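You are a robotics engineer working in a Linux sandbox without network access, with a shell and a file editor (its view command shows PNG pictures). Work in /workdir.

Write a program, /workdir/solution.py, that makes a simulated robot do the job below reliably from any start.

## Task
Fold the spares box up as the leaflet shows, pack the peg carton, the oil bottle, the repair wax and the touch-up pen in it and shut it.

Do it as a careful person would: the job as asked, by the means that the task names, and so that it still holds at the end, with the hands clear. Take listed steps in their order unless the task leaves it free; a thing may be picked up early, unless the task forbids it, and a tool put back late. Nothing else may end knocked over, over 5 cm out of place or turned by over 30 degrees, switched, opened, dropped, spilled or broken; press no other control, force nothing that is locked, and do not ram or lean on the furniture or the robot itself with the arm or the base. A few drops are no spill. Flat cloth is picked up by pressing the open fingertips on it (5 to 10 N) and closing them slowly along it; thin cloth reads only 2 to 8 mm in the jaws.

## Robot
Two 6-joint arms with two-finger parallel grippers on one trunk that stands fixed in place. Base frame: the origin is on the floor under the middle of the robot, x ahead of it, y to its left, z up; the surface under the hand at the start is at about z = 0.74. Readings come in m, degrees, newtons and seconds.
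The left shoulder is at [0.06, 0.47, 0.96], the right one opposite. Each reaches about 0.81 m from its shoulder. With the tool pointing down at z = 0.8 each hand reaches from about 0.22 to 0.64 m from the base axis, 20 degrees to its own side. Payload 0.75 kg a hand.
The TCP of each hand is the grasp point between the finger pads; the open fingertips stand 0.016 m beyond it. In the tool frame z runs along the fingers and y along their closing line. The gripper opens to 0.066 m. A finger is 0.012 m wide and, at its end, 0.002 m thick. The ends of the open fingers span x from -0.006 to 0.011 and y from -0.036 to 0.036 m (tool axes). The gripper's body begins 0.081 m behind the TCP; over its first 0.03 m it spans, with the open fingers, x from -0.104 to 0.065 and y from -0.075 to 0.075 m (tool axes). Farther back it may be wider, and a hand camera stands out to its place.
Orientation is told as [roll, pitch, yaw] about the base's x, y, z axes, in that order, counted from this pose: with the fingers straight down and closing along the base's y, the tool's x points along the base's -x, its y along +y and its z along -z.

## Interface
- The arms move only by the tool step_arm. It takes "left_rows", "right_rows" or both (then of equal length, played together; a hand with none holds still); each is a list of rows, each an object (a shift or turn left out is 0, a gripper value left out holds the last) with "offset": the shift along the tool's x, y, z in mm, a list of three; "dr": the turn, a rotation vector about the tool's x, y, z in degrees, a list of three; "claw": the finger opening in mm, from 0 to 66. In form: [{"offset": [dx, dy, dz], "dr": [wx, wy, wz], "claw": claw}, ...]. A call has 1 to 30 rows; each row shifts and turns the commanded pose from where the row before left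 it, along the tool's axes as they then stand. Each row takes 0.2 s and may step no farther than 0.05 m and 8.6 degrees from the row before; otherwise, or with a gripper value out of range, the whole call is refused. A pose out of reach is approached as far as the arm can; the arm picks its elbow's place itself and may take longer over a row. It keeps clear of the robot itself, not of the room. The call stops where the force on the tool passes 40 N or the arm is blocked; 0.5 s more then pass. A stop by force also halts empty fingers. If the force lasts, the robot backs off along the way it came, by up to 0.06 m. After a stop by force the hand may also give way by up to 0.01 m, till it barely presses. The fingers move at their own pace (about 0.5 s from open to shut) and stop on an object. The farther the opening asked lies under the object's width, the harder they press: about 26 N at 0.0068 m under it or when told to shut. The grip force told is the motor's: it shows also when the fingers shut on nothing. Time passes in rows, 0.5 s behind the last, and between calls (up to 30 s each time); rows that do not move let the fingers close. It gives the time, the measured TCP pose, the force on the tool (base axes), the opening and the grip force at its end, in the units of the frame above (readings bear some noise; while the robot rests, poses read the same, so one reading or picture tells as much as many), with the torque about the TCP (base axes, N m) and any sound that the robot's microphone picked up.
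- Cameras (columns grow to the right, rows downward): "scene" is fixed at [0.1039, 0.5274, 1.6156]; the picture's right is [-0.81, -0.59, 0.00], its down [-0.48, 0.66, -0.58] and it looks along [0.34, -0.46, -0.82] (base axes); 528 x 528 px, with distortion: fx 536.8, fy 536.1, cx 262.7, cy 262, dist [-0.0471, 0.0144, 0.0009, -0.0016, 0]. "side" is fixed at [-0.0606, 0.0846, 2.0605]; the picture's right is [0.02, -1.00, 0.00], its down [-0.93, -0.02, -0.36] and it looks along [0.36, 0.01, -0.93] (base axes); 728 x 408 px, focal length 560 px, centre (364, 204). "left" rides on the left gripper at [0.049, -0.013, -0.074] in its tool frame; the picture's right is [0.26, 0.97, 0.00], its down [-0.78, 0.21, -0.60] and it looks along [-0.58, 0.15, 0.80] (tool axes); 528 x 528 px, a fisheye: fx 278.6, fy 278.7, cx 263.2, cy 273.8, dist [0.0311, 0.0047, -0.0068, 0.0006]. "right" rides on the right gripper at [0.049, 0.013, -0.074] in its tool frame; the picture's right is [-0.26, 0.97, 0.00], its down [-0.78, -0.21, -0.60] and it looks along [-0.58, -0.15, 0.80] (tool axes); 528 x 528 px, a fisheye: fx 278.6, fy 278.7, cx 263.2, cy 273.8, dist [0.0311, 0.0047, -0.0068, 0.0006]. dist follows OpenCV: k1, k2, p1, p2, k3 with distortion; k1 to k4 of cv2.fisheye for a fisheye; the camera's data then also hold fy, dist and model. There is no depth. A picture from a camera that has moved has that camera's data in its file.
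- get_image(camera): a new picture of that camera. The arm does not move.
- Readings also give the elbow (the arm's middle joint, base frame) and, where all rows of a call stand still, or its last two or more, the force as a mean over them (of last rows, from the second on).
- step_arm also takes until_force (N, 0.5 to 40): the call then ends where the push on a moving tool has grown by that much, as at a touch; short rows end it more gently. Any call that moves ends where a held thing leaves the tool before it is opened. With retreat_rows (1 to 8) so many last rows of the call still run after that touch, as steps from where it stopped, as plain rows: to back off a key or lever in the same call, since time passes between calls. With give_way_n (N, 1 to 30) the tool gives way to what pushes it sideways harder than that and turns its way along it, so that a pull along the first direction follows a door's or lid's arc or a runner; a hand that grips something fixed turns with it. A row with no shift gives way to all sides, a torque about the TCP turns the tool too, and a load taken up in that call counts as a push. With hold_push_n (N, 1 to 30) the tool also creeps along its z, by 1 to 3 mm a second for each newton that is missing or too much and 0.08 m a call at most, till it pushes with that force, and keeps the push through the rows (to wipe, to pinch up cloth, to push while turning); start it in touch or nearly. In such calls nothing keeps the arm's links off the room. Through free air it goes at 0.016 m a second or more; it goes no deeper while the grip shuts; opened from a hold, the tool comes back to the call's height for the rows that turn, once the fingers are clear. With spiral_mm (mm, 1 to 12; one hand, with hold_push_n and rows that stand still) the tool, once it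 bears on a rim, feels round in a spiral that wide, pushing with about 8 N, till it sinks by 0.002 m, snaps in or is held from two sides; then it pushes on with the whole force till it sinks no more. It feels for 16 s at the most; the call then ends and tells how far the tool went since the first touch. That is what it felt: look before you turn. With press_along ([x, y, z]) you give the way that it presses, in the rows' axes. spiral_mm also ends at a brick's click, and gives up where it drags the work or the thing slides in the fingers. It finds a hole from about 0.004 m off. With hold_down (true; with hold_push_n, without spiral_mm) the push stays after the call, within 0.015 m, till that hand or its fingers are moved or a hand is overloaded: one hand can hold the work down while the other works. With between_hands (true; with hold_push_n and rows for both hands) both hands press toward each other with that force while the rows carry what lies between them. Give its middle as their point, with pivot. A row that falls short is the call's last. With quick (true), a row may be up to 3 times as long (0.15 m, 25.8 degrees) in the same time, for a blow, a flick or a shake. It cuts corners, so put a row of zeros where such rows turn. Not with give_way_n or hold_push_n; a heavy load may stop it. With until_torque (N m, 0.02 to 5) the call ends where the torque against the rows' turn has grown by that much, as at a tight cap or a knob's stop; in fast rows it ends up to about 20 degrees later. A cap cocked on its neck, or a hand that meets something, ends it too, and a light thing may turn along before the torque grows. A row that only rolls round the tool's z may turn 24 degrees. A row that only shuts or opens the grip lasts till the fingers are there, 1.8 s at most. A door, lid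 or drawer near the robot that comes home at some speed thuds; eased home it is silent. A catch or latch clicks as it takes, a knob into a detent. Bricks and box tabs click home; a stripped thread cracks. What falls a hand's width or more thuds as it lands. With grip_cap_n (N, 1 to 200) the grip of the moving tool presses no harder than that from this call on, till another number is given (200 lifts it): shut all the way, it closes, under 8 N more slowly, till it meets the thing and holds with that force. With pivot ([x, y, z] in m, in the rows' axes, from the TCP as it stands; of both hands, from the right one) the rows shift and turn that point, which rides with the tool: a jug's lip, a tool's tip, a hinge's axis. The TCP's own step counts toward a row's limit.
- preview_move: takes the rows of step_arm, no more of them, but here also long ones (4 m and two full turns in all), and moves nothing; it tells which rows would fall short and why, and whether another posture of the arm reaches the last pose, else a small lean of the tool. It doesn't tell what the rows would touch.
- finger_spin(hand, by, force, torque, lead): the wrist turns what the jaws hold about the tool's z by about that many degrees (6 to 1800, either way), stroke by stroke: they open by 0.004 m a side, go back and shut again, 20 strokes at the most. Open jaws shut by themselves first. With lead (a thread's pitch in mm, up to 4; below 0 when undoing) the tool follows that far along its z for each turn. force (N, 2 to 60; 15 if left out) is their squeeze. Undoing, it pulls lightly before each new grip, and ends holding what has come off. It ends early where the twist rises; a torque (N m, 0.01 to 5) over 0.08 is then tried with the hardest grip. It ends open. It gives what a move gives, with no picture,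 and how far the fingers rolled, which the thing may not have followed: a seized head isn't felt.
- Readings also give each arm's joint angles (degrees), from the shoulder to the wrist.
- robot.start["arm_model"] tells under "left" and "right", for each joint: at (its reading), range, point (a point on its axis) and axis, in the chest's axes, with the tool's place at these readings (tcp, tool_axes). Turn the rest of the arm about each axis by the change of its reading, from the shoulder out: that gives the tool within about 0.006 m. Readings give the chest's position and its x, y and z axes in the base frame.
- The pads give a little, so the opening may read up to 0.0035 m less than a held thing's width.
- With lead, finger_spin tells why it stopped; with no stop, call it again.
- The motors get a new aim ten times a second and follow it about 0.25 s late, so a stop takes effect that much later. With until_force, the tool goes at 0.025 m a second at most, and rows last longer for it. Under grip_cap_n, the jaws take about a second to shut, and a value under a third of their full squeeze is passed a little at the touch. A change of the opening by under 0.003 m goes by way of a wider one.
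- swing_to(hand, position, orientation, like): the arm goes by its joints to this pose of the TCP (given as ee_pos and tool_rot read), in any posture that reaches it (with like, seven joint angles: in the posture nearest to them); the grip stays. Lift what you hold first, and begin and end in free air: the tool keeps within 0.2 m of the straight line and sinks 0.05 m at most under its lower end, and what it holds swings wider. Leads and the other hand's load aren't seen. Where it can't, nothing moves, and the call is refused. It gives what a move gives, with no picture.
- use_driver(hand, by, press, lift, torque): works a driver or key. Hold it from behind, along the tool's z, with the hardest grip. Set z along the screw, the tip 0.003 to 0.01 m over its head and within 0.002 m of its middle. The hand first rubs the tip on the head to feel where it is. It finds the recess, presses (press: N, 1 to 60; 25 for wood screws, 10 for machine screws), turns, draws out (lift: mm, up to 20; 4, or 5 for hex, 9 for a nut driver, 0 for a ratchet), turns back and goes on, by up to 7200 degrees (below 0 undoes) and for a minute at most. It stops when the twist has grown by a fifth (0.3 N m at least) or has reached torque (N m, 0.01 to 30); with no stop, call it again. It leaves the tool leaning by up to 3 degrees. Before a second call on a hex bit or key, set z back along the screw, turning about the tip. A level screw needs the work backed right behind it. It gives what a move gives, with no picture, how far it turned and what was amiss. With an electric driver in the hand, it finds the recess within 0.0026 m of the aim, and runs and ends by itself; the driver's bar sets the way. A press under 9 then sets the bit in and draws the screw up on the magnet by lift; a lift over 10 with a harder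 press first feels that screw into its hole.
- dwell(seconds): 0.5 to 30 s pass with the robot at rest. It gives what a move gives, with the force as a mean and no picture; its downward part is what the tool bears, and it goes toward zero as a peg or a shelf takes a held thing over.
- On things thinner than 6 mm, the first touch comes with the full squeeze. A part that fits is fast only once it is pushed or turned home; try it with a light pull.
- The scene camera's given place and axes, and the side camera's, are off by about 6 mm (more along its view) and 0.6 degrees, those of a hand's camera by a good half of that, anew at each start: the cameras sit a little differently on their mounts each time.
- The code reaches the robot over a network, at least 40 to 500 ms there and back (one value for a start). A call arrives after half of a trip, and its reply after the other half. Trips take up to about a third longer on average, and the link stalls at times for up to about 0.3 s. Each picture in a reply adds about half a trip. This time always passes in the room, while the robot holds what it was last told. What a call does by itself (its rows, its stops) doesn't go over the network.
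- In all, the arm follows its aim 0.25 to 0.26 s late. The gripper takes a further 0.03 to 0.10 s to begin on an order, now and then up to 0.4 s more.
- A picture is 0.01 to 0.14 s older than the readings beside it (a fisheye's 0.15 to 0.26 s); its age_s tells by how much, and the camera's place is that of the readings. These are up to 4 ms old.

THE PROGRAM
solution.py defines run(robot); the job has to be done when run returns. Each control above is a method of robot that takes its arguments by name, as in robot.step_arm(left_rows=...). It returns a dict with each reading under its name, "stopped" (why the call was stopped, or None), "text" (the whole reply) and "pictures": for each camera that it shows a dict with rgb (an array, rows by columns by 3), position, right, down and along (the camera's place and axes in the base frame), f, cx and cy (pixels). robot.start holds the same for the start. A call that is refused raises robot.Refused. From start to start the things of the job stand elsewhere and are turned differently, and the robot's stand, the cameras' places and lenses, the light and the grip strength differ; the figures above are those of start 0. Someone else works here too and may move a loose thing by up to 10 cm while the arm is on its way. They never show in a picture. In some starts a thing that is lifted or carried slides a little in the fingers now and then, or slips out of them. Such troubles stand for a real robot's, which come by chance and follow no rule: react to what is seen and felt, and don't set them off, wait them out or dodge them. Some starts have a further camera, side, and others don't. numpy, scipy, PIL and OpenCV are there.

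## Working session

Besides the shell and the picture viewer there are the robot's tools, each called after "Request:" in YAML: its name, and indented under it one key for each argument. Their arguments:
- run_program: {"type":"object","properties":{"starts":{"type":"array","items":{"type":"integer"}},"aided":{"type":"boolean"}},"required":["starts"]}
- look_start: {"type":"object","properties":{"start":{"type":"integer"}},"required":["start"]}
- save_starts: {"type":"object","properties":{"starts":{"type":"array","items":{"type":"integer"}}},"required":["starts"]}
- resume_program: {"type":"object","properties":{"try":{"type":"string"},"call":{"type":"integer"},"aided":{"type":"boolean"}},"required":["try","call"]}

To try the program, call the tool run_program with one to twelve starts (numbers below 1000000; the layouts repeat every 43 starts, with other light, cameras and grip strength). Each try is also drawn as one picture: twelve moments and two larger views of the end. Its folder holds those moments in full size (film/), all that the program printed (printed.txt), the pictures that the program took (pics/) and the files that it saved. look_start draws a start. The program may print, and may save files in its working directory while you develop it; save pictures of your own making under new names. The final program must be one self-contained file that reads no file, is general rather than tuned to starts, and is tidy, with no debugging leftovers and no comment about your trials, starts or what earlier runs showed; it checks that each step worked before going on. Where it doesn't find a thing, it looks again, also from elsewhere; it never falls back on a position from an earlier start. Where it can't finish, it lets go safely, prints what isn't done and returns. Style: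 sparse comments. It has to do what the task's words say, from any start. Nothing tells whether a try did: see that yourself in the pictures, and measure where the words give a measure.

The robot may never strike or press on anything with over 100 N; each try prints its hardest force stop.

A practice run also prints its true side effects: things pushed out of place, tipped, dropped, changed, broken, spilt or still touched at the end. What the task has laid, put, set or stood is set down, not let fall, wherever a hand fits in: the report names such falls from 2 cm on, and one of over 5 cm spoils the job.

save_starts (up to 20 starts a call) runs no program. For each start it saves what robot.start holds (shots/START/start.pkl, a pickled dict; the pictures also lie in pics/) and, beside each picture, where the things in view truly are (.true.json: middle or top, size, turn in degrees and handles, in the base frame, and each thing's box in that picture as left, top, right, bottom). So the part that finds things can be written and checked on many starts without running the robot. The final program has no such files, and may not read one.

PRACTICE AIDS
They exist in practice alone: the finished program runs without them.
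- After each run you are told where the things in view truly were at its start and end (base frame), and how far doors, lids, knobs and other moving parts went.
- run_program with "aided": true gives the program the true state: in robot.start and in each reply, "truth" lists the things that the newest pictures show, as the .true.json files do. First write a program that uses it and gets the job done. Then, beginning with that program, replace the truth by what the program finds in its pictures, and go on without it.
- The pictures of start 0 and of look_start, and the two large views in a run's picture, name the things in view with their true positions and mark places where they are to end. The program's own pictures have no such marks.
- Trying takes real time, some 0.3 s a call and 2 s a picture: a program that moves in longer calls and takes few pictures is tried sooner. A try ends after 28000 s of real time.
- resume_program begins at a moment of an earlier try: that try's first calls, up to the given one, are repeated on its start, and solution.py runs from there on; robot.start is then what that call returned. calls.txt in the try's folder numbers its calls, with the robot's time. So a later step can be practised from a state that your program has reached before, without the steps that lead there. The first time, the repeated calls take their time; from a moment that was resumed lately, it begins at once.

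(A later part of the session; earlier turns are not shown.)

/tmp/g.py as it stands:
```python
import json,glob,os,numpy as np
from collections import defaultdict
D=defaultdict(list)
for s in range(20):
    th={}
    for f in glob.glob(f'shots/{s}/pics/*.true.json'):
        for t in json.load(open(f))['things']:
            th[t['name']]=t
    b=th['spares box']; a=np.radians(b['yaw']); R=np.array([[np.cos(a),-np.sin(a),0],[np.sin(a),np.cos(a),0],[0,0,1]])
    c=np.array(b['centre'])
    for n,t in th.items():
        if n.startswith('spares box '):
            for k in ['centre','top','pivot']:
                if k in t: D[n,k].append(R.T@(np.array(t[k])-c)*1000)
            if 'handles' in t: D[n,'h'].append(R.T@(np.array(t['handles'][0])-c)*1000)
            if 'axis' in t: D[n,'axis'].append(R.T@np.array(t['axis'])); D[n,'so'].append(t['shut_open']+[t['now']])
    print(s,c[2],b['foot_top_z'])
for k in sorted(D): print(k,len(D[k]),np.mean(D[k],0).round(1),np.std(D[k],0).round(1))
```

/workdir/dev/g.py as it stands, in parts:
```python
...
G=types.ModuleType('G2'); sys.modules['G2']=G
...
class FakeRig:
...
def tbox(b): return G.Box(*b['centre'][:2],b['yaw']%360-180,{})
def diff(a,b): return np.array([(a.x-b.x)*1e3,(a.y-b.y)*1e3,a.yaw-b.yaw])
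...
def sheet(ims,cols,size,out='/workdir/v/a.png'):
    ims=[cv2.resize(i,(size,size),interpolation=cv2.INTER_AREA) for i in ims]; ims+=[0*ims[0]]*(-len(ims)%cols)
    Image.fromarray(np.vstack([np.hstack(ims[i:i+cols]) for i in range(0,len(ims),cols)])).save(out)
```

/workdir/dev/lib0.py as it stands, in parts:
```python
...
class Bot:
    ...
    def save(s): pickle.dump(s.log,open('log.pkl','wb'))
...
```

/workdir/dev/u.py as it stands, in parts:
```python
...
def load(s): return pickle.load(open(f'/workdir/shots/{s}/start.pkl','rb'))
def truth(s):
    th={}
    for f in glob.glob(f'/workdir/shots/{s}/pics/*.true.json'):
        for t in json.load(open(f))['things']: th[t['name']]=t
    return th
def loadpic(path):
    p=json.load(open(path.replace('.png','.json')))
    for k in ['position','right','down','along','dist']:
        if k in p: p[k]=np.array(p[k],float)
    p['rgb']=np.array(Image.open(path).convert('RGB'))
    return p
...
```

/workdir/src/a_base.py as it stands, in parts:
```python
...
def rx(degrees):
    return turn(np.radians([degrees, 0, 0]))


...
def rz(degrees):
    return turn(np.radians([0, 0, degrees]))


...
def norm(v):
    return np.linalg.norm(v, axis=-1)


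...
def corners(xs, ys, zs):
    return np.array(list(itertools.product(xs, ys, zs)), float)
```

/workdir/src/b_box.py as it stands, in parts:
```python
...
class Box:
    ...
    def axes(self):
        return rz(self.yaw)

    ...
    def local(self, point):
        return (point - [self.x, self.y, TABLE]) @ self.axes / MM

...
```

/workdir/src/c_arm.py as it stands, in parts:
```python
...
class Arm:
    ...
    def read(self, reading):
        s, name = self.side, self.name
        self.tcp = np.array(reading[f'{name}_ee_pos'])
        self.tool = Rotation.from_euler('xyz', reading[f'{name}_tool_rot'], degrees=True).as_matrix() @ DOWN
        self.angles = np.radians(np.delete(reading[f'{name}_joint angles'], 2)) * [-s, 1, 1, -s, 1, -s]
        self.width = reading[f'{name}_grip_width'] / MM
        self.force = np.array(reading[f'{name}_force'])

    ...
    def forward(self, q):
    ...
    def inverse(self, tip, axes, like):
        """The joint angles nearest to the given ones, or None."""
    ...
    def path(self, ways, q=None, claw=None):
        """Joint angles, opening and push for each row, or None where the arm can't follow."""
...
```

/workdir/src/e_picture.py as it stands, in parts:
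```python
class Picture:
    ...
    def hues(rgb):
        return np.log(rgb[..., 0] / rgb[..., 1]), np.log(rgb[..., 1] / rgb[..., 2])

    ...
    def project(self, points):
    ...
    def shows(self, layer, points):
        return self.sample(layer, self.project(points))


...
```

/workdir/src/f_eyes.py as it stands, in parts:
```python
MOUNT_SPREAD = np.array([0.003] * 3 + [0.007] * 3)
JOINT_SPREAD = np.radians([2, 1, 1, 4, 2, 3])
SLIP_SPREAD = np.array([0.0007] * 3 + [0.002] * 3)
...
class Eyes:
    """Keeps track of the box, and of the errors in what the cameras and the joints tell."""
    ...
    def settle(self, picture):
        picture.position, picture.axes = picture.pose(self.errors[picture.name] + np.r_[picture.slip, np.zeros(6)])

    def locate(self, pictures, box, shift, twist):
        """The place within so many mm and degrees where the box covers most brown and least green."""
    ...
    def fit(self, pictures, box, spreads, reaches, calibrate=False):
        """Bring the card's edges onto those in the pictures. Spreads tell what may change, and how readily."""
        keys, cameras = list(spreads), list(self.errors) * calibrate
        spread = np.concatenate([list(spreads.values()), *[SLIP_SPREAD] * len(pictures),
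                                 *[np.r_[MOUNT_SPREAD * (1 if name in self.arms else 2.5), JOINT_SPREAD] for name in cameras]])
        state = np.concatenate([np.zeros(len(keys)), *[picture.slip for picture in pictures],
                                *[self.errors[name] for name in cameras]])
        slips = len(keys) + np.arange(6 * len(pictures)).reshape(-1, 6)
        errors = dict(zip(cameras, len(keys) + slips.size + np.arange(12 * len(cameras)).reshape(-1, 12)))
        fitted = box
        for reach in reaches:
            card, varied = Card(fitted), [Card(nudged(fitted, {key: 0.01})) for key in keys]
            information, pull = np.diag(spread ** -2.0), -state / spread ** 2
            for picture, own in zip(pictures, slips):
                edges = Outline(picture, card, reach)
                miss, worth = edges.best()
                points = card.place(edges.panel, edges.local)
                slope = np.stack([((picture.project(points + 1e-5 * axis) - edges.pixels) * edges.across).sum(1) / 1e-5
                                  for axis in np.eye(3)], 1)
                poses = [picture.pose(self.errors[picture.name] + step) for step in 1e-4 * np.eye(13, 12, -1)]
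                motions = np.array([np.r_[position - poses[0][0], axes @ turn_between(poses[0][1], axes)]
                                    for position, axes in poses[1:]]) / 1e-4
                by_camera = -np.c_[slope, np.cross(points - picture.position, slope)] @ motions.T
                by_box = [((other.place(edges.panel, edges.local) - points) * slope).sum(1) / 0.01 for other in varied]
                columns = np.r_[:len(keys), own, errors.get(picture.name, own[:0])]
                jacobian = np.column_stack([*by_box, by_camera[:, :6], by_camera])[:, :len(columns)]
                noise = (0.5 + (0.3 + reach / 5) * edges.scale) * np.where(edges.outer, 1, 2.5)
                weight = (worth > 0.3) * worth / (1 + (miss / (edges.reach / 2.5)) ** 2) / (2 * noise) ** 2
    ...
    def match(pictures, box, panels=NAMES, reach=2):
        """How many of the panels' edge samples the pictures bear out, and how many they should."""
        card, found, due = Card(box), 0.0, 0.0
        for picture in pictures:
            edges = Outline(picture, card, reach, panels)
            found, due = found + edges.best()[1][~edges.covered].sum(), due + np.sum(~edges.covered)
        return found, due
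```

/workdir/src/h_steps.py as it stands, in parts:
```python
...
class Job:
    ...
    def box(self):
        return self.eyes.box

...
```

Request:
run_program:
  starts: [2,5,9,19,4]
  aided: true

```text
start 2: the program ran to its end; ended at 66 s after 63 calls; force stops 0; side effects: none; picture: runs/046_start2/film.png
truly, at the start (base frame, m): spares box middle [0.384, -0.178, 0.741], turned 157.0 degrees; peg carton middle [0.346, 0.083, 0.753], turned 144.0 degrees; spares box inside top [0.383, -0.18, 0.743], turned 157.0 degrees; oil bottle middle [0.438, 0.096, 0.753], turned -104.0 degrees; repair wax middle [0.243, 0.076, 0.751], turned -85.0 degrees; touch-up pen middle [0.539, 0.018, 0.748], turned -28.0 degrees; screw-in leg middle [0.35, 0.175, 0.789], turned -90.0 degrees; screw-in leg middle [0.26, 0.175, 0.789], turned -90.0 degrees; screw-in leg middle [0.35, 0.262, 0.789], turned -90.0 degrees; screw-in leg middle [0.26, 0.262, 0.789], turned -90.0 degrees; orange locking pin middle [0.44, 0.215, 0.759], turned -90.0 degrees; orange locking pin middle [0.44, 0.265, 0.759], turned -90.0 degrees; orange locking pin middle [0.49, 0.215, 0.759], turned -90.0 degrees; spares box right front ear middle [0.319, -0.039, 0.741], turned to -0.0 degrees (shut 90.0, open 0.0); spares box right side middle [0.278, -0.133, 0.741], turned to 0.0 degrees (shut 90.0, open 0.0); spares box right back ear middle [0.238, -0.225, 0.741], turned to 0.0 degrees (shut 90.0, open 0.0)
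truly, at the end (base frame, m): spares box middle [0.384, -0.178, 0.741], turned 157.0 degrees; peg carton middle [0.346, 0.083, 0.753], turned 144.0 degrees; spares box inside top [0.383, -0.18, 0.743], turned 157.0 degrees; oil bottle middle [0.438, 0.096, 0.753], turned -104.0 degrees; repair wax middle [0.243, 0.076, 0.751], turned -85.0 degrees; touch-up pen middle [0.539, 0.018, 0.748], turned -28.0 degrees; screw-in leg middle [0.35, 0.175, 0.789], turned -90.0 degrees; screw-in leg middle [0.35, 0.262, 0.789], turned -90.0 degrees; screw-in leg middle [0.26, 0.175, 0.789], turned -90.0 degrees; spares box lid middle [0.306, -0.359, 0.741], turned to 0.0 degrees (shut 90.0, open 0.0); spares box back wall middle [0.344, -0.271, 0.741], turned to -0.0 degrees (shut 90.0, open 0.0); screw-in leg middle [0.26, 0.262, 0.789], turned -90.0 degrees; orange locking pin middle [0.44, 0.215, 0.759], turned -90.0 degrees; spares box left lid wing middle [0.402, -0.403, 0.741], turned to 0.0 degrees (shut 90.0, open 0.0); spares box left back ear middle [0.45, -0.316, 0.741], turned to 0.0 degrees (shut 90.0, open 0.0); orange locking pin middle [0.44, 0.265, 0.759], turned -90.0 degrees
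truly, parts that move: spares box right front ear turns from 90 (shut) to 0 (open) degrees: -0 at the start, -0 to -0 on the way, -0 at the end; spares box right side turns from 90 (shut) to 0 (open) degrees: 0 at the start, 0 to 0 on the way, 0 at the end; spares box right back ear turns from 90 (shut) to 0 (open) degrees: 0 at the start, 0 to 0 on the way, 0 at the end; spares box back wall turns from 90 (shut) to 0 (open) degrees: -0 at the start, -0 to -0 on the way, -0 at the end; spares box lid turns from 90 (shut) to 0 (open) degrees: 0 at the start, 0 to 0 on the way, 0 at the end; spares box left back ear turns from 90 (shut) to 0 (open) degrees: 0 at the start, 0 to 0 on the way, 0 at the end; spares box front wall turns from 90 (shut) to 0 (open) degrees: -0 at the start, -0 to -0 on the way, -0 at the end; spares box wall top turns from 90 (shut) to 0 (open) degrees: -0 at the start, -0 to -0 on the way, -0 at the end

start 5: the program ran to its end; ended at 62 s after 63 calls; force stops 0; side effects: none; picture: runs/046_start5/film.png
truly, at the start (base frame, m): spares box middle [0.312, -0.01, 0.741], turned 166.0 degrees; peg carton middle [0.377, 0.283, 0.753], turned -82.0 degrees; spares box inside top [0.311, -0.011, 0.743], turned 166.0 degrees; oil bottle middle [0.541, 0.202, 0.753], turned 85.0 degrees; repair wax middle [0.248, 0.286, 0.751], turned -57.0 degrees; touch-up pen middle [0.531, 0.326, 0.748], turned 31.0 degrees; screw-in leg middle [0.35, 0.375, 0.789], turned -90.0 degrees; screw-in leg middle [0.26, 0.375, 0.789], turned -90.0 degrees; screw-in leg middle [0.35, 0.462, 0.789], turned -90.0 degrees; orange locking pin middle [0.44, 0.415, 0.759], turned -90.0 degrees; screw-in leg middle [0.26, 0.462, 0.789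], turned -90.0 degrees; spares box left side middle [0.424, -0.037, 0.741], turned to 0.0 degrees (shut 90.0, open 0.0); spares box back wall middle [0.288, -0.108, 0.741], turned to -0.0 degrees (shut 90.0, open 0.0); orange locking pin middle [0.49, 0.415, 0.759], turned -90.0 degrees; orange locking pin middle [0.44, 0.465, 0.759], turned -90.0 degrees; spares box left back ear middle [0.4, -0.134, 0.741], turned to 0.0 degrees (shut 90.0, open 0.0)
truly, at the end (base frame, m): spares box middle [0.312, -0.01, 0.741], turned 166.0 degrees; peg carton middle [0.377, 0.283, 0.753], turned -82.0 degrees; spares box inside top [0.311, -0.011, 0.743], turned 166.0 degrees; oil bottle middle [0.541, 0.202, 0.753], turned 85.0 degrees; repair wax middle [0.248, 0.286, 0.751], turned -57.0 degrees; touch-up pen middle [0.531, 0.326, 0.748], turned 31.0 degrees; spares box inner wall middle [0.348, 0.141, 0.741], turned to -0.0 degrees (shut 90.0, open 0.0); spares box left lid wing middle [0.367, -0.228, 0.741], turned to 0.0 degrees (shut 90.0, open 0.0); spares box lid flap middle [0.244, -0.289, 0.741], turned to 0.0 degrees (shut 90.0, open 0.0); spares box wall top middle [0.342, 0.115, 0.741], turned to -0.0 degrees (shut 90.0, open 0.0); spares box front wall middle [0.336, 0.088, 0.741], turned to -0.0 degrees (shut 90.0, open 0.0); screw-in leg middle [0.35, 0.375, 0.789], turned -90.0 degrees; spares box lid middle [0.265, -0.2, 0.741], turned to -0.0 degrees (shut 90.0, open 0.0); spares box left front ear middle [0.448, 0.063, 0.741], turned to -0.0 degrees (shut 90.0, open 0.0); screw-in leg middle [0.26, 0.375, 0.789], turned -90.0 degrees; spares box right front ear middle [0.224, 0.117, 0.741], turned to -0.0 degrees (shut 90.0, open 0.0)
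truly, parts that move: spares box left side turns from 90 (shut) to 0 (open) degrees: 0 at the start, 0 to 0 on the way, 0 at the end; spares box back wall turns from 90 (shut) to 0 (open) degrees: -0 at the start, -0 to -0 on the way, -0 at the end; spares box left back ear turns from 90 (shut) to 0 (open) degrees: 0 at the start, 0 to 0 on the way, 0 at the end; spares box left lid wing turns from 90 (shut) to 0 (open) degrees: 0 at the start, 0 to 0 on the way, 0 at the end; spares box lid turns from 90 (shut) to 0 (open) degrees: -0 at the start, -0 to -0 on the way, -0 at the end; spares box lid flap turns from 90 (shut) to 0 (open) degrees: 0 at the start, 0 to 0 on the way, 0 at the end; spares box left front ear turns from 90 (shut) to 0 (open) degrees: -0 at the start, -0 to -0 on the way, -0 at the end; spares box right lid wing turns from 90 (shut) to 0 (open) degrees: 0 at the start, 0 to 0 on the way, 0 at the end

start 9: the program ran to its end; ended at 73 s after 63 calls; force stops 0; side effects: none; picture: runs/046_start9/film.png
truly, at the start (base frame, m): spares box middle [0.433, -0.134, 0.741], turned -162.0 degrees; peg carton middle [0.593, 0.231, 0.753], turned -137.0 degrees; spares box inside top [0.434, -0.136, 0.743], turned -162.0 degrees; oil bottle middle [0.59, 0.153, 0.753], turned 8.0 degrees; repair wax middle [0.497, 0.138, 0.751], turned 89.0 degrees; touch-up pen middle [0.554, 0.05, 0.748], turned 93.0 degrees; screw-in leg middle [0.36, 0.275, 0.789], turned -90.0 degrees; screw-in leg middle [0.45, 0.275, 0.789], turned -90.0 degrees; screw-in leg middle [0.36, 0.362, 0.789], turned -90.0 degrees; screw-in leg middle [0.45, 0.362, 0.789], turned -90.0 degrees; spares box right front ear middle [0.292, -0.072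, 0.741], turned to -0.0 degrees (shut 90.0, open 0.0); spares box right side middle [0.324, -0.17, 0.741], turned to 0.0 degrees (shut 90.0, open 0.0); spares box front wall middle [0.402, -0.038, 0.741], turned to -0.0 degrees (shut 90.0, open 0.0); orange locking pin middle [0.54, 0.315, 0.759], turned -90.0 degrees; spares box wall top middle [0.394, -0.012, 0.741], turned to -0.0 degrees (shut 90.0, open 0.0); spares box inner wall middle [0.385, 0.013, 0.741], turned to 0.0 degrees (shut 90.0, open 0.0)
truly, at the end (base frame, m): spares box middle [0.433, -0.134, 0.741], turned -162.0 degrees; peg carton middle [0.593, 0.231, 0.753], turned -137.0 degrees; spares box inside top [0.434, -0.136, 0.743], turned -162.0 degrees; oil bottle middle [0.59, 0.153, 0.753], turned 8.0 degrees; repair wax middle [0.497, 0.138, 0.751], turned 89.0 degrees; touch-up pen middle [0.554, 0.05, 0.748], turned 93.0 degrees; screw-in leg middle [0.36, 0.275, 0.789], turned -90.0 degrees; screw-in leg middle [0.45, 0.275, 0.789], turned -90.0 degrees; spares box right back ear middle [0.355, -0.265, 0.741], turned to 0.0 degrees (shut 90.0, open 0.0); spares box right lid wing middle [0.395, -0.356, 0.741], turned to 0.0 degrees (shut 90.0, open 0.0); screw-in leg middle [0.36, 0.362, 0.789], turned -90.0 degrees; spares box right side middle [0.324, -0.17, 0.741], turned to 0.0 degrees (shut 90.0, open 0.0); spares box back wall middle [0.465, -0.23, 0.741], turned to -0.0 degrees (shut 90.0, open 0.0); spares box lid middle [0.494, -0.321, 0.741], turned to 0.0 degrees (shut 90.0, open 0.0); screw-in leg middle [0.45, 0.362, 0.789], turned -90.0 degrees; spares box inner wall middle [0.385, 0.013, 0.741], turned to 0.0 degrees (shut 90.0, open 0.0)
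truly, parts that move: spares box right front ear turns from 90 (shut) to 0 (open) degrees: -0 at the start, -0 to -0 on the way, -0 at the end; spares box right side turns from 90 (shut) to 0 (open) degrees: 0 at the start, 0 to 0 on the way, 0 at the end; spares box front wall turns from 90 (shut) to 0 (open) degrees: -0 at the start, -0 to -0 on the way, -0 at the end; spares box wall top turns from 90 (shut) to 0 (open) degrees: -0 at the start, -0 to -0 on the way, -0 at the end; spares box inner wall turns from 90 (shut) to 0 (open) degrees: 0 at the start, 0 to 0 on the way, 0 at the end; spares box right back ear turns from 90 (shut) to 0 (open) degrees: 0 at the start, 0 to 0 on the way, 0 at the end; spares box right lid wing turns from 90 (shut) to 0 (open) degrees: 0 at the start, 0 to 0 on the way, 0 at the end; spares box back wall turns from 90 (shut) to 0 (open) degrees: -0 at the start, -0 to -0 on the way, -0 at the end

start 19: the program ran to its end; ended at 82 s after 63 calls; force stops 0; side effects: none; picture: runs/046_start19/film.png
truly, at the start (base frame, m): spares box middle [0.446, -0.139, 0.741], turned 179.0 degrees; peg carton middle [0.244, 0.018, 0.753], turned 65.0 degrees; spares box inside top [0.446, -0.141, 0.743], turned 179.0 degrees; oil bottle middle [0.371, 0.121, 0.753], turned -119.0 degrees; repair wax middle [0.522, 0.178, 0.751], turned 8.0 degrees; touch-up pen middle [0.519, 0.094, 0.748], turned -33.0 degrees; screw-in leg middle [0.35, 0.225, 0.789], turned -90.0 degrees; screw-in leg middle [0.26, 0.225, 0.789], turned -90.0 degrees; screw-in leg middle [0.35, 0.312, 0.789], turned -90.0 degrees; spares box back wall middle [0.444, -0.24, 0.741], turned to -0.0 degrees (shut 90.0, open 0.0);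 spares box right back ear middle [0.328, -0.237, 0.741], turned to 0.0 degrees (shut 90.0, open 0.0); orange locking pin middle [0.44, 0.265, 0.759], turned -90.0 degrees; spares box right side middle [0.33, -0.137, 0.741], turned to 0.0 degrees (shut 90.0, open 0.0); screw-in leg middle [0.26, 0.312, 0.789], turned -90.0 degrees; orange locking pin middle [0.49, 0.265, 0.759], turned -90.0 degrees; orange locking pin middle [0.44, 0.315, 0.759], turned -90.0 degrees
truly, at the end (base frame, m): spares box middle [0.446, -0.139, 0.741], turned 179.0 degrees; peg carton middle [0.244, 0.018, 0.753], turned 65.0 degrees; spares box inside top [0.446, -0.141, 0.743], turned 179.0 degrees; oil bottle middle [0.371, 0.121, 0.753], turned -119.0 degrees; repair wax middle [0.522, 0.178, 0.751], turned 8.0 degrees; touch-up pen middle [0.519, 0.094, 0.748], turned -33.0 degrees; screw-in leg middle [0.35, 0.225, 0.789], turned -90.0 degrees; screw-in leg middle [0.26, 0.225, 0.789], turned -90.0 degrees; spares box right lid wing middle [0.336, -0.336, 0.741], turned to 0.0 degrees (shut 90.0, open 0.0); screw-in leg middle [0.35, 0.312, 0.789], turned -90.0 degrees; spares box right back ear middle [0.328, -0.237, 0.741], turned to 0.0 degrees (shut 90.0, open 0.0); spares box lid middle [0.442, -0.335, 0.741], turned to 0.0 degrees (shut 90.0, open 0.0); orange locking pin middle [0.44, 0.265, 0.759], turned -90.0 degrees; screw-in leg middle [0.26, 0.312, 0.789], turned -90.0 degrees; spares box back wall middle [0.444, -0.24, 0.741], turned to -0.0 degrees (shut 90.0, open 0.0); spares box lid flap middle [0.44, -0.426, 0.741], turned to 0.0 degrees (shut 90.0, open 0.0)
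truly, parts that move: spares box back wall turns from 90 (shut) to 0 (open) degrees: -0 at the start, -0 to -0 on the way, -0 at the end; spares box right back ear turns from 90 (shut) to 0 (open) degrees: 0 at the start, 0 to 0 on the way, 0 at the end; spares box right side turns from 90 (shut) to 0 (open) degrees: 0 at the start, 0 to 0 on the way, 0 at the end; spares box right lid wing turns from 90 (shut) to 0 (open) degrees: 0 at the start, 0 to 0 on the way, 0 at the end; spares box right front ear turns from 90 (shut) to 0 (open) degrees: -0 at the start, -0 to -0 on the way, -0 at the end; spares box front wall turns from 90 (shut) to 0 (open) degrees: -0 at the start, -0 to -0 on the way, -0 at the end; spares box wall top turns from 90 (shut) to 0 (open) degrees: -0 at the start, -0 to -0 on the way, -0 at the end; spares box inner wall turns from 90 (shut) to 0 (open) degrees: 0 at the start, 0 to 0 on the way, 0 at the end

start 4: the program ran to its end; ended at 74 s after 63 calls; force stops 0; side effects: none; picture: runs/046_start4/film.png
truly, at the start (base frame, m): spares box middle [0.444, -0.164, 0.741], turned 166.0 degrees; peg carton middle [0.346, 0.128, 0.753], turned -77.0 degrees; spares box inside top [0.444, -0.166, 0.743], turned 166.0 degrees; oil bottle middle [0.484, 0.097, 0.753], turned -141.0 degrees; repair wax middle [0.294, 0.034, 0.751], turned -177.0 degrees; touch-up pen middle [0.588, 0.195, 0.748], turned -2.0 degrees; screw-in leg middle [0.31, 0.225, 0.789], turned -90.0 degrees; screw-in leg middle [0.4, 0.225, 0.789], turned -90.0 degrees; screw-in leg middle [0.31, 0.312, 0.789], turned -90.0 degrees; screw-in leg middle [0.4, 0.312, 0.789], turned -90.0 degrees; spares box right side middle [0.332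, -0.136, 0.741], turned to 0.0 degrees (shut 90.0, open 0.0); spares box right back ear middle [0.307, -0.233, 0.741], turned to 0.0 degrees (shut 90.0, open 0.0); spares box back wall middle [0.419, -0.262, 0.741], turned to -0.0 degrees (shut 90.0, open 0.0); spares box right front ear middle [0.357, -0.037, 0.741], turned to -0.0 degrees (shut 90.0, open 0.0); spares box front wall middle [0.469, -0.067, 0.741], turned to -0.0 degrees (shut 90.0, open 0.0); spares box right lid wing middle [0.293, -0.332, 0.741], turned to 0.0 degrees (shut 90.0, open 0.0)
truly, at the end (base frame, m): spares box middle [0.444, -0.164, 0.741], turned 166.0 degrees; peg carton middle [0.346, 0.128, 0.753], turned -77.0 degrees; spares box inside top [0.444, -0.166, 0.743], turned 166.0 degrees; oil bottle middle [0.484, 0.097, 0.753], turned -141.0 degrees; repair wax middle [0.294, 0.034, 0.751], turned -177.0 degrees; touch-up pen middle [0.588, 0.195, 0.748], turned -2.0 degrees; screw-in leg middle [0.4, 0.225, 0.789], turned -90.0 degrees; screw-in leg middle [0.31, 0.225, 0.789], turned -90.0 degrees; spares box right lid wing middle [0.293, -0.332, 0.741], turned to 0.0 degrees (shut 90.0, open 0.0); spares box lid middle [0.395, -0.355, 0.741], turned to 0.0 degrees (shut 90.0, open 0.0); screw-in leg middle [0.4, 0.312, 0.789], turned -90.0 degrees; screw-in leg middle [0.31, 0.312, 0.789], turned -90.0 degrees; spares box right back ear middle [0.307, -0.233, 0.741], turned to 0.0 degrees (shut 90.0, open 0.0); spares box back wall middle [0.419, -0.262, 0.741], turned to -0.0 degrees (shut 90.0, open 0.0); spares box lid flap middle [0.373, -0.443, 0.741], turned to 0.0 degrees (shut 90.0, open 0.0); orange locking pin middle [0.49, 0.265, 0.759], turned -90.0 degrees
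truly, parts that move: spares box right side turns from 90 (shut) to 0 (open) degrees: 0 at the start, 0 to 0 on the way, 0 at the end; spares box right back ear turns from 90 (shut) to 0 (open) degrees: 0 at the start, 0 to 0 on the way, 0 at the end; spares box back wall turns from 90 (shut) to 0 (open) degrees: -0 at the start, -0 to -0 on the way, -0 at the end; spares box right front ear turns from 90 (shut) to 0 (open) degrees: -0 at the start, -0 to -0 on the way, -0 at the end; spares box front wall turns from 90 (shut) to 0 (open) degrees: -0 at the start, -0 to -0 on the way, -0 at the end; spares box right lid wing turns from 90 (shut) to 0 (open) degrees: 0 at the start, 0 to 0 on the way, 0 at the end; spares box lid turns from 90 (shut) to 0 (open) degrees: 0 at the start, 0 to 0 on the way, 0 at the end; spares box wall top turns from 90 (shut) to 0 (open) degrees: -0 at the start, -0 to -0 on the way, -0 at the end
```

```bash
cd /workdir
cat >> dev/g.py <<'E'
def survey(s,run='046'):
    f=f'/tmp/survey{s}.pkl'
    d=f'/workdir/runs/{run}_start{s}'; log=pickle.load(open(d+'/log.pkl','rb')); files=[x for x in sorted(glob.glob(d+'/pics/*.png')) if '/000_' not in x]
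    st=u.load(s); E=G.Eyes(FakeRig(st)); Q=[]
    for (name,ang),fn in zip(log,files):
        a=E.arms.get(name)
        if a: a.angles=ang
        Q.append(G.Picture(name,u.loadpic(fn),a))
    if os.path.exists(f):
        E.errors,sl,b=pickle.load(open(f,'rb')); E.box=G.Box(*b,{})
        for p,x in zip(Q,sl): p.slip=x; E.settle(p)
        return E,Q
    P=[G.Picture(c,st['pictures'][c],None) for c in ['scene','side']]
    b=E.locate(P,G.Box(.4,-.05,0,{}),240,60); S=dict(x=30,y=30,yaw=9); b=E.fit(P,b,S,(15,8,4,3),True)
    for p in Q:
        E.settle(p); h=p.name; old=dict(E.errors)
        if sum(q.name==h for q in P)<2 and p.arm: E.fit([p],b,{},(30,25,20,14,9,6,4),True); E.errors={**old,h:E.errors[h]}
        P.append(p); b=E.fit(P,b,S,(10,6,3),True)
    E.box=b=E.fit(P,b,S,(2,1,1),True)
    print(s,diff(b,tbox(u.truth(s)['spares box'])),[int(100*np.divide(*E.match([p],b,reach=1))) for p in P if E.match([p],b)[1]>0])
    for a in E.arms.values(): print('  ',a.name,np.degrees(E.errors[a.name][6:])*[-a.side,1,1,-a.side,1,-a.side],E.errors[a.name][:3]*1e3)
    pickle.dump((E.errors,[p.slip for p in Q],(b.x,b.y,b.yaw)),open(f,'wb'))
    return E,Q
E
cat > /tmp/t.py <<'E'
import sys; sys.path.insert(0,'/workdir/dev')
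from g import *
rows=[]
for s in (2,5,9,19,4):
    E,Q=survey(s)
    X,Y=np.meshgrid(np.arange(.78,.12,-.002),np.arange(.55,-.65,-.002),indexing='ij')
    def at(z): return np.stack([X,Y,0*X+.74+z],-1)
    g=sum(p.shows(p.green,at(0)) for p in Q); w=sum(p.shows(p.white,at(0)) for p in Q)
    dark=[(p.light<85)&~p.green&(p.rgb[...,0]<1.25*p.rgb[...,2]) for p in Q]
    nd=sum(p.shows(~d,at(.086)) for p,d in zip(Q,dark)); n=sum(p.shows(p.light>12,at(.086)) for p in Q)
    rows.append(np.dstack([(nd<.15*n)*255,np.clip(g*60,0,255),np.clip(w*40,0,255)*(g<1.5)]).astype(np.uint8))
rows.append(0*rows[0]); Image.fromarray(np.vstack([np.hstack(rows[i:i+3]) for i in(0,3)])).save('/workdir/v/a.png')
ims=[]
for s in (2,9,19):
    E,Q=survey(s); T=u.truth(s)
    for nm in('peg carton','oil bottle','repair wax','touch-up pen'):
        c=np.array(T[nm]['centre']); 
        ok=[p for p in Q if p.name=='left' and abs(p.project(c)-[264,200]).max()<150]; ok.sort(key=lambda p:G.norm(p.position-c))
        for p in ok[:2]+[Q[-2]]:
            px=p.project(c); r=.06*p.focal[0]/G.norm(p.position-c); ims.append(cv2.getRectSubPix(np.clip(p.rgb,0,255).astype(np.uint8),(int(2*r),int(2*r)),tuple(px)))
sheet(ims,12,150,'/workdir/v/b.png')
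E
python3 /tmp/t.py
```

```text
2 [-3.4 -0.5 -0.6] [83, 80, 74, 74, 78, 81, 78, 81, 77, 73, 79, 77, 76, 81, 84, 86, 84, 85, 84, 75, 64, 69, 76, 83, 77, 77, 81]
   left [ 0.4  0.3  0.2 -0.9  0.2 -2.3] [-0.4 -0.2 -0.9]
   right [ 0.2  0.7 -0.6 -0.8  1.8  2.9] [ 2.4 -2.1 -3.3]
5 [-7.2  1.3  0.6] [62, 85, 73, 80, 81, 88, 68, 61, 62, 70, 73, 67, 62, 87, 84, 83, 84, 81, 71, 67, 53, 69, 54, 70, 75, 62, 87]
   left [-0.7  0.6 -0.4  1.3  2.8  0.5] [ 2.2  3.1 -1.7]
   right [ 0.4  0.4 -0.   0.1  0.7 -0.5] [ 0.9  1.8 -0.7]
9 [ 0.7 -0.5 -0.2] [82, 82, 69, 71, 75, 81, 65, 76, 71, 75, 65, 79, 71, 81, 75, 55, 87, 82, 76, 69, 72, 71, 74, 85, 79, 73, 81]
   left [-0.5 -0.1 -0.1  2.4 -0.5  1.7] [-0.1 -2.  -1.8]
   right [-1.9 -0.7  0.7  4.8  0.3  2.6] [ 0.1 -1.3  6.7]
19 [-1.3  1.2 -0.4] [82, 79, 76, 73, 76, 75, 80, 82, 72, 75, 66, 74, 75, 82, 83, 86, 85, 77, 82, 69, 68, 75, 78, 78, 79, 75, 82]
   left [ 0.8  0.7 -0.4 -2.6  0.3  1.5] [ 2.5 -0.4  1.7]
   right [-0.4  0.3 -0.3  1.   0.9 -2.5] [-2.5  1.1  6.3]
4 [-1.5 -6.7 -1.2] [83, 87, 84, 86, 83, 87, 78, 84, 82, 84, 67, 83, 80, 83, 85, 88, 86, 84, 84, 84, 76, 81, 84, 77, 84, 82, 81]
   left [ 0.4  0.  -0.2  1.4 -1.6  2.4] [-0.   2.6 -1.2]
   right [-0.1  0.6 -0.2 -2.4  2.2 -0.1] [ 3.3 -0.3 -1.3]
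```

View /workdir/v/a.png

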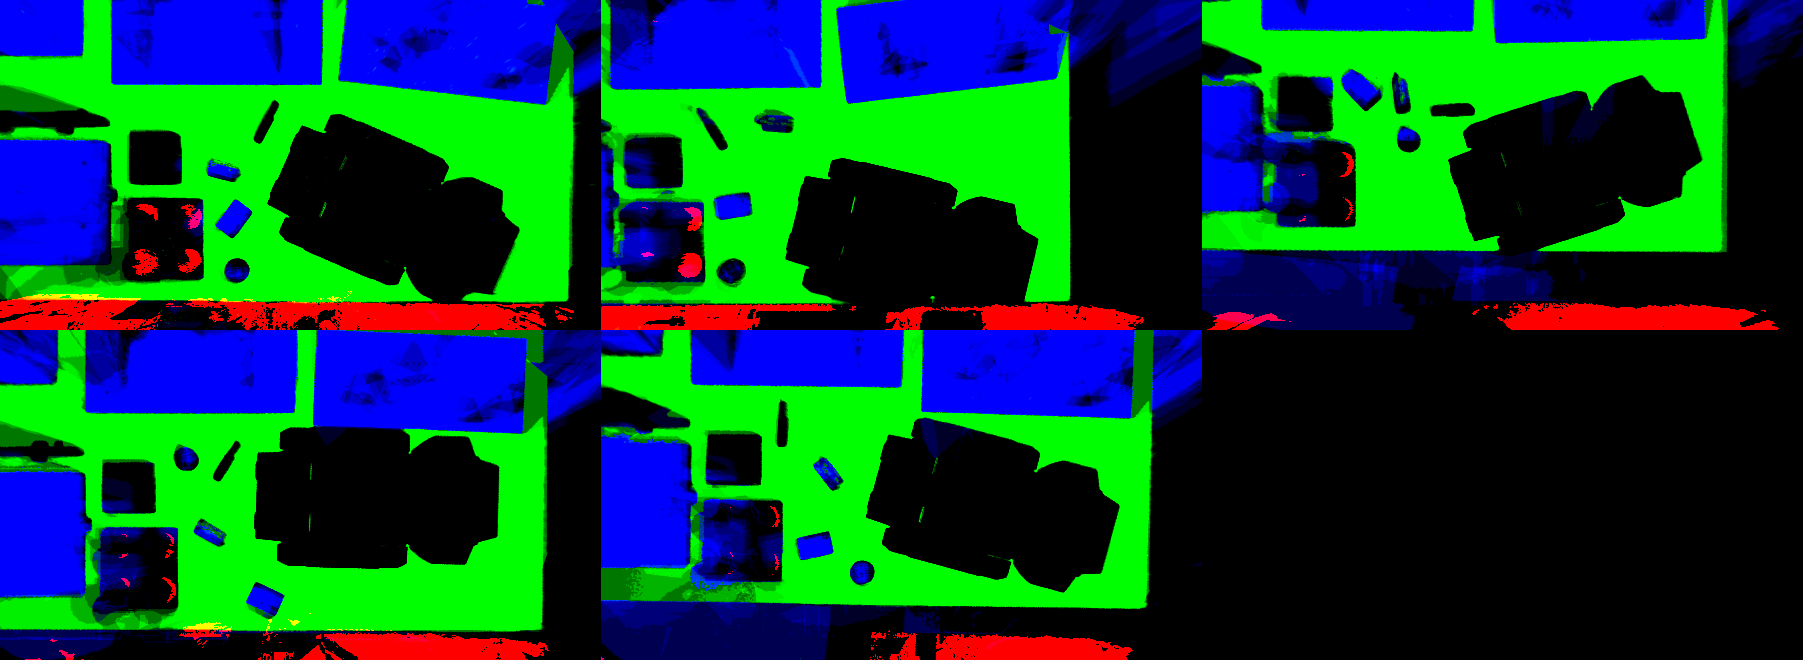

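View /workdir/v/b.png

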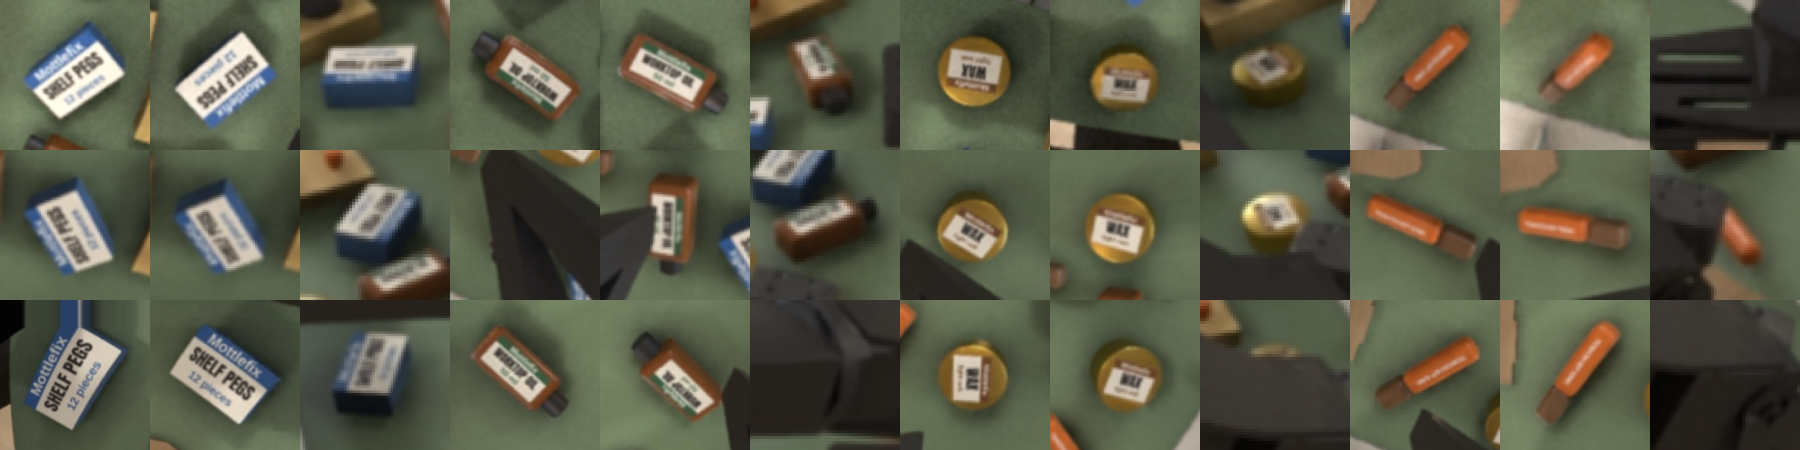

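```bash
cd /workdir; cat > /tmp/t.py <<'E'
import sys; sys.path.insert(0,'/workdir/dev')
from g import *
for s in range(20):
    st=u.load(s); R=FakeRig(st)
    print(s,st['chest position'],st['chest axes'][0],st['chest axes'][2],*[(a.forward(a.angles)[0]-a.tcp-a.tool@G.TIP)*1e3 for a in R.arms])
print([ (k,v['size']) for k,v in u.truth(4).items() if 'size' in v])
E
python3 /tmp/t.py
```

```text
0 [-0.0002, 0.0002, 0.96] [1.0, 0.0, 0.0] [0.0, 0.0, 1.0] [-0.2 -0.  -0.1] [-0.3  0.1 -0.5]
1 [-0.0001, -0.0001, 0.9599] [1.0, -0.0002, 0.0] [0.0, 0.0, 1.0] [-0.5 -0.1 -0.2] [-0.1  0.2 -0.6]
2 [-0.0001, 0.0001, 0.9601] [1.0, -0.0002, 0.0] [0.0, 0.0, 1.0] [-0.   0.   0.1] [-0.2  0.1  0.2]
3 [-0.0001, 0.0001, 0.9601] [1.0, -0.0002, 0.0] [0.0, 0.0, 1.0] [-0.6 -0.1  0.1] [-0.5  0.2  0.1]
4 [0.0001, -0.0, 0.96] [1.0, -0.0002, 0.0] [0.0, 0.0, 1.0] [ 0.1  0.1 -0.2] [-0.5  0.3 -0.1]
5 [-0.0001, 0.0, 0.96] [1.0, -0.0002, 0.0] [0.0, 0.0, 1.0] [ 0.1  0.1 -0.1] [0.1 0.2 0.3]
6 [-0.0, 0.0, 0.9601] [1.0, 0.0, 0.0] [0.0, 0.0, 1.0] [0.1 0.4 0.3] [ 0.5 -0.3 -0.4]
7 [0.0001, 0.0001, 0.96] [1.0, -0.0002, 0.0] [0.0, 0.0, 1.0] [-0.2  0.1  0.2] [ 0.3 -0.   0.3]
8 [-0.0001, 0.0002, 0.96] [1.0, 0.0, 0.0] [0.0, 0.0, 1.0] [-0.1  0.2  0.2] [-0.1  0.1 -0.2]
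9 [0.0002, -0.0, 0.9598] [1.0, -0.0002, 0.0] [0.0, 0.0, 1.0] [0.  0.1 0. ] [-0.5 -0.2 -0. ]
10 [0.0, 0.0, 0.96] [1.0, -0.0002, 0.0] [0.0, 0.0, 1.0] [-0.2 -0.1  0.2] [-0.1 -0.1  0. ]
11 [0.0001, 0.0001, 0.9601] [1.0, -0.0002, 0.0] [0.0, 0.0, 1.0] [ 0.1 -0.2  0.2] [-0.3  0.3  0.3]
12 [-0.0001, 0.0002, 0.9599] [1.0, -0.0002, 0.0] [0.0, 0.0, 1.0] [-0.4 -0.3 -0. ] [-0.3  0.  -0.1]
13 [-0.0, 0.0, 0.9601] [1.0, -0.0002, 0.0] [0.0, 0.0, 1.0] [-0.2 -0.  -0.4] [-0.6  0.3 -0.5]
14 [-0.0, 0.0001, 0.9599] [1.0, -0.0002, 0.0] [0.0, 0.0, 1.0] [-0.6  0.3  0.2] [ 0.  -0.2 -0.2]
15 [0.0002, -0.0, 0.9601] [1.0, -0.0002, 0.0] [0.0, 0.0, 1.0] [-0.2 -0.   0.2] [-0.5  0.   0. ]
16 [-0.0001, -0.0, 0.9599] [1.0, 0.0, 0.0] [0.0, 0.0, 1.0] [ 0.1 -0.2 -0. ] [-0.2 -0.  -0.6]
17 [-0.0002, 0.0, 0.9601] [1.0, 0.0, 0.0] [0.0, 0.0, 1.0] [0.2 0.1 0.2] [0.2 0.  0.7]
18 [0.0001, -0.0, 0.9599] [1.0, -0.0002, 0.0] [0.0, 0.0, 1.0] [-0.2  0.1 -0.1] [-0.4  0.4  0.2]
19 [-0.0, -0.0001, 0.9599] [1.0, 0.0, 0.0] [0.0, 0.0, 1.0] [-0.4 -0.   0.1] [-0.3 -0.1 -0.1]
[('spares box', [0.183, 0.153, 0.003]), ('peg carton', [0.066, 0.044, 0.026]), ('spares box inside', [0.156, 0.116]), ('oil bottle', [0.082, 0.034, 0.026]), ('repair wax', [0.052, 0.052, 0.023]), ('touch-up pen', [0.092, 0.019, 0.017]), ('screw-in leg', [0.056, 0.056, 0.088])]
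```

```bash
cd /workdir; cat > /tmp/t.py <<'E'
import sys; sys.path.insert(0,'/workdir/dev')
from g import *
np.set_printoptions(precision=2)
for s in (4,5,2):
    E,Q=survey(s); T=tbox(u.truth(s)['spares box'])
    for tag,b,S in(('free',E.box,dict(x=30,y=30,yaw=9)),('true',T,dict(x=.3,y=.3,yaw=.3))):
        b=E.fit(Q,b,S,(12,8,5,3,2,1,1,1),True)
        print(s,tag,diff(b,T),'chi2',sum(((p.slip/G.SLIP_SPREAD)**2).sum() for p in Q).round(1),'scene',E.errors['scene'][:3]*1e3,np.degrees(E.errors['scene'][3:6]),'side',E.errors['side'][:3]*1e3,np.degrees(E.errors['side'][3:6]))
        for a in E.arms.values(): print('  ',a.name,np.degrees(E.errors[a.name][6:]),E.errors[a.name][:3]*1e3,'slip',np.std([p.slip*[1e3,1e3,1e3,57,57,57] for p in Q if p.arm is a],0))
E
python3 /tmp/t.py
```

```text
4 free [-1.54 -6.83 -1.2 ] chi2 14.0 scene [-3.97 -1.25  1.89] [-0.32  1.24  1.23] side [-11.3   -2.45   1.81] [0.04 0.37 0.95]
   left [-0.4   0.03 -0.17 -1.38 -1.61 -2.38] [-0.03  2.59 -1.18] slip [0.17 0.13 0.22 0.03 0.04 0.03]
   right [-0.08  0.54 -0.23 -2.38  2.22 -0.11] [ 3.3  -0.33 -1.35] slip [0.3  0.29 0.33 0.04 0.04 0.03]
4 true [ 0.   -0.31 -0.67] chi2 28.7 scene [-1.55 -4.75  6.38] [-0.23  0.97  0.77] side [-8.37 -0.33  0.41] [-0.09  0.46  0.44]
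   left [-0.07 -0.65  0.89 -1.34 -1.83 -2.6 ] [-0.02  2.44 -1.97] slip [0.22 0.24 0.23 0.05 0.03 0.02]
   right [ 0.39  1.12 -1.09 -2.44  2.31 -0.14] [ 3.52 -0.06 -0.57] slip [0.5  0.47 0.49 0.05 0.07 0.04]
5 free [-7.15  1.34  0.61] chi2 18.0 scene [ 5.79  4.35 -0.23] [ 0.55 -0.95 -0.4 ] side [0.47 6.33 2.45] [-0.12  0.05 -0.45]
   left [ 0.71  0.57 -0.39 -1.35  2.75 -0.48] [ 2.16  3.11 -1.66] slip [0.28 0.28 0.14 0.04 0.04 0.04]
   right [ 0.44  0.4  -0.04  0.12  0.75 -0.55] [ 0.96  1.79 -0.71] slip [0.27 0.33 0.29 0.06 0.03 0.03]
5 true [-0.41  0.05  0.45] chi2 34.8 scene [ 5.99  8.09 -4.26] [ 0.44 -0.86 -0.29] side [0.69 4.65 4.2 ] [ 0.12  0.17 -0.31]
   left [ 1.06  1.13 -1.39 -1.18  2.84 -0.07] [ 1.92  3.08 -0.95] slip [0.54 0.29 0.23 0.05 0.08 0.07]
   right [-0.12  0.96 -0.84 -0.04  0.95 -0.82] [ 1.24  2.03 -1.21] slip [0.33 0.42 0.28 0.07 0.05 0.05]
2 free [-3.45 -0.5  -0.63] chi2 24.8 scene [-8.91 -1.54  0.98] [-0.3   0.31  0.49] side [1.63 2.41 9.38] [ 0.18 -0.14  0.36]
   left [-0.38  0.33  0.17  0.88  0.24  2.3 ] [-0.43 -0.2  -0.9 ] slip [0.33 0.22 0.37 0.06 0.06 0.04]
   right [ 0.17  0.7  -0.62 -0.77  1.76  2.88] [ 2.37 -2.12 -3.3 ] slip [0.36 0.37 0.22 0.04 0.05 0.03]
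2 true [-0.18  0.04 -0.47] chi2 31.2 scene [-5.83 -3.03  2.78] [-0.28  0.25  0.35] side [2.32 2.68 9.03] [ 0.08 -0.04  0.2 ]
   left [-0.14  0.48 -0.09  0.89  0.31  2.36] [-0.33 -0.15 -0.78] slip [0.39 0.22 0.37 0.05 0.07 0.05]
   right [ 0.06  1.02 -1.12 -0.91  1.85  2.71] [ 2.29 -1.97 -2.89] slip [0.41 0.45 0.32 0.05 0.06 0.03]
```

```bash
cd /workdir; cat > /tmp/t.py <<'E'
import sys; sys.path.insert(0,'/workdir/dev')
from g import *
np.set_printoptions(precision=2)
D={s:survey(s) for s in (4,5,2,9,19)}
def tips(E,b,base):
    out=[]
    for a in E.arms.values():
        e=E.errors[a.name]
        for x,y,lean in((.3,-.14,30),(.52,-.14 if a.side<0 else 0,30),(.4,-.35 if a.side<0 else .25,5)):
            q=a.inverse(np.array([x,y,.75]),G.rx(-a.side*lean)@G.rz(-a.side*90)@G.DOWN,a.angles); out.append(b.local(a.forward(q+e[6:12])[0]+(e[12:15] if base else 0)))
    return np.array(out)
old={}
for s,(E,Q) in D.items():
    E.box=E.fit(Q,E.box,dict(x=30,y=30,yaw=9),(2,1,1),True); old[s]=tips(E,E.box,0),sum(((p.slip/G.SLIP_SPREAD)**2).sum() for p in Q)
src=open('/workdir/src/f_eyes.py').read().replace('12 * len(cameras)).reshape(-1, 12)','15 * len(cameras)).reshape(-1, 15)').replace('eye(13, 12','eye(16, 15').replace('picture.slip, np.zeros(6)','picture.slip, np.zeros(9)').replace('JOINT_SPREAD = np.radians([2, 1, 1, 4, 2, 3])','JOINT_SPREAD = np.r_[np.radians([2, 1, 1, 4, 2, 3]),.006,.006,.004]')
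exec(src,G.__dict__); op=G.Picture.pose
def pose(s,e):
    p,a=op(s,e[:12]); return p+e[12:]*bool(s.arm),a
G.Picture.pose=pose
for s,(E,Q) in D.items():
    E.__class__=G.Eyes; E.errors={k:np.r_[v,0,0,0] for k,v in E.errors.items()}; T=tbox(u.truth(s)['spares box'])
    b=E.fit(Q,E.box,dict(x=30,y=30,yaw=9),(5,3,2,1,1,1),True)
    print(s,diff(b,T),'chi2',old[s][1].round(1),sum(((p.slip/G.SLIP_SPREAD)**2).sum() for p in Q).round(1),'tipdiff',abs(tips(E,b,1)-old[s][0]).max(0))
    for a in E.arms.values(): print('  ',a.name,np.degrees(E.errors[a.name][6:12]),E.errors[a.name][:3]*1e3,'base',E.errors[a.name][12:]*1e3)
E
python3 /tmp/t.py
```

```text
4 [-1.71 -2.66 -0.64] chi2 14.0 11.9 tipdiff [0.7  1.1  0.81]
   left [ 0.24 -0.11  0.01 -1.33 -1.59 -2.35] [ 0.05  2.75 -1.85] base [-6.69 -1.33 -0.61]
   right [ 0.37  0.23  0.07 -2.43  2.28 -0.17] [ 3.1   0.2  -2.48] base [ 3.52  2.75 -1.84]
5 [-6.89 -0.07  0.29] chi2 18.0 13.6 tipdiff [1.43 1.05 1.6 ]
   left [ 0.44  0.51  0.02 -1.19  2.52 -0.51] [ 2.35  2.37 -1.43] base [ 2.83 -2.3   2.62]
   right [-0.12  0.5  -0.03  0.05  0.79 -0.73] [ 0.39  1.62 -1.04] base [-3.38  2.41  0.96]
2 [-2.45 -0.9  -0.4 ] chi2 24.7 23.2 tipdiff [0.9  1.14 0.64]
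   left [-0.05  0.19  0.43  0.98  0.24  2.31] [-0.19 -0.38 -1.55] base [-1.98 -4.07  0.25]
   right [ 0.28  0.48 -0.4  -0.81  1.82  2.8 ] [ 2.18 -1.67 -4.22] base [ 2.64  0.43 -1.32]
9 [ 2.    0.83 -0.01] chi2 13.7 11.7 tipdiff [1.31 1.22 3.56]
   left [ 0.68 -0.07 -0.18 -2.38 -0.52 -1.7 ] [-0.13 -2.04 -1.55] base [-0.81  0.68  0.2 ]
   right [-1.59 -1.05  0.64  4.85  0.53  2.75] [0.53 0.52 4.33] base [ 3.56 -0.38 -5.81]
19 [-3.25 -0.87 -0.22] chi2 17.1 13.7 tipdiff [1.63 2.43 2.35]
   left [-0.56  0.53  0.07  2.72  0.21 -1.45] [ 2.84 -0.95  1.16] base [-3.83 -6.1   0.88]
   right [-0.4  -0.16  0.06  0.95  1.08 -2.57] [-2.83  2.56  3.89] base [-0.49  0.6  -4.14]
```

```bash
cd /workdir; cat > /tmp/t.py <<'E'
import sys; sys.path.insert(0,'/workdir/dev')
from g import *
names=('peg carton','oil bottle','repair wax','touch-up pen','wood','card')
H={n:[] for n in names}
for s in (4,5,2,9,19):
    E,Q=survey(s); T=u.truth(s); TB=tbox(T['spares box'])
    for nm in names:
        t=T.get(nm) or (dict(centre=T['screw-in leg']['centre'][:2]+[.748],size=[.08,.08,.02],yaw=0) if nm=='wood' else T['spares box'])
        P=G.corners(*[np.linspace(-.48,.48,12)*v for v in t['size'][:2]],np.array([-.2,.5])*t['size'][2])@G.rz(t['yaw']).T+t['centre']
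        P=TB.local(P)*1e-3@E.box.axes.T+E.box.at(0,0,0)
        for p in Q: c=p.shows(p.rgb,P); H[nm].append(c[c[:,1]>8])
ims=[]
for nm in names:
    c=np.vstack(H[nm]); a,b=G.Picture.hues(c); im=np.full((300,300,3),255,np.uint8)
    for v in range(0,300,50): im[v]=im[:,v]=200
    im[200]=im[:,100]=0
    ok=(abs(a-.5)<1.49)&(abs(b-.5)<1.49); im[(200-b[ok]*100).astype(int),(100+a[ok]*100).astype(int)]=np.clip(c[ok],0,255); ims.append(im)
sheet(ims,3,420)
E
python3 /tmp/t.py
```

```text
(no output)
```

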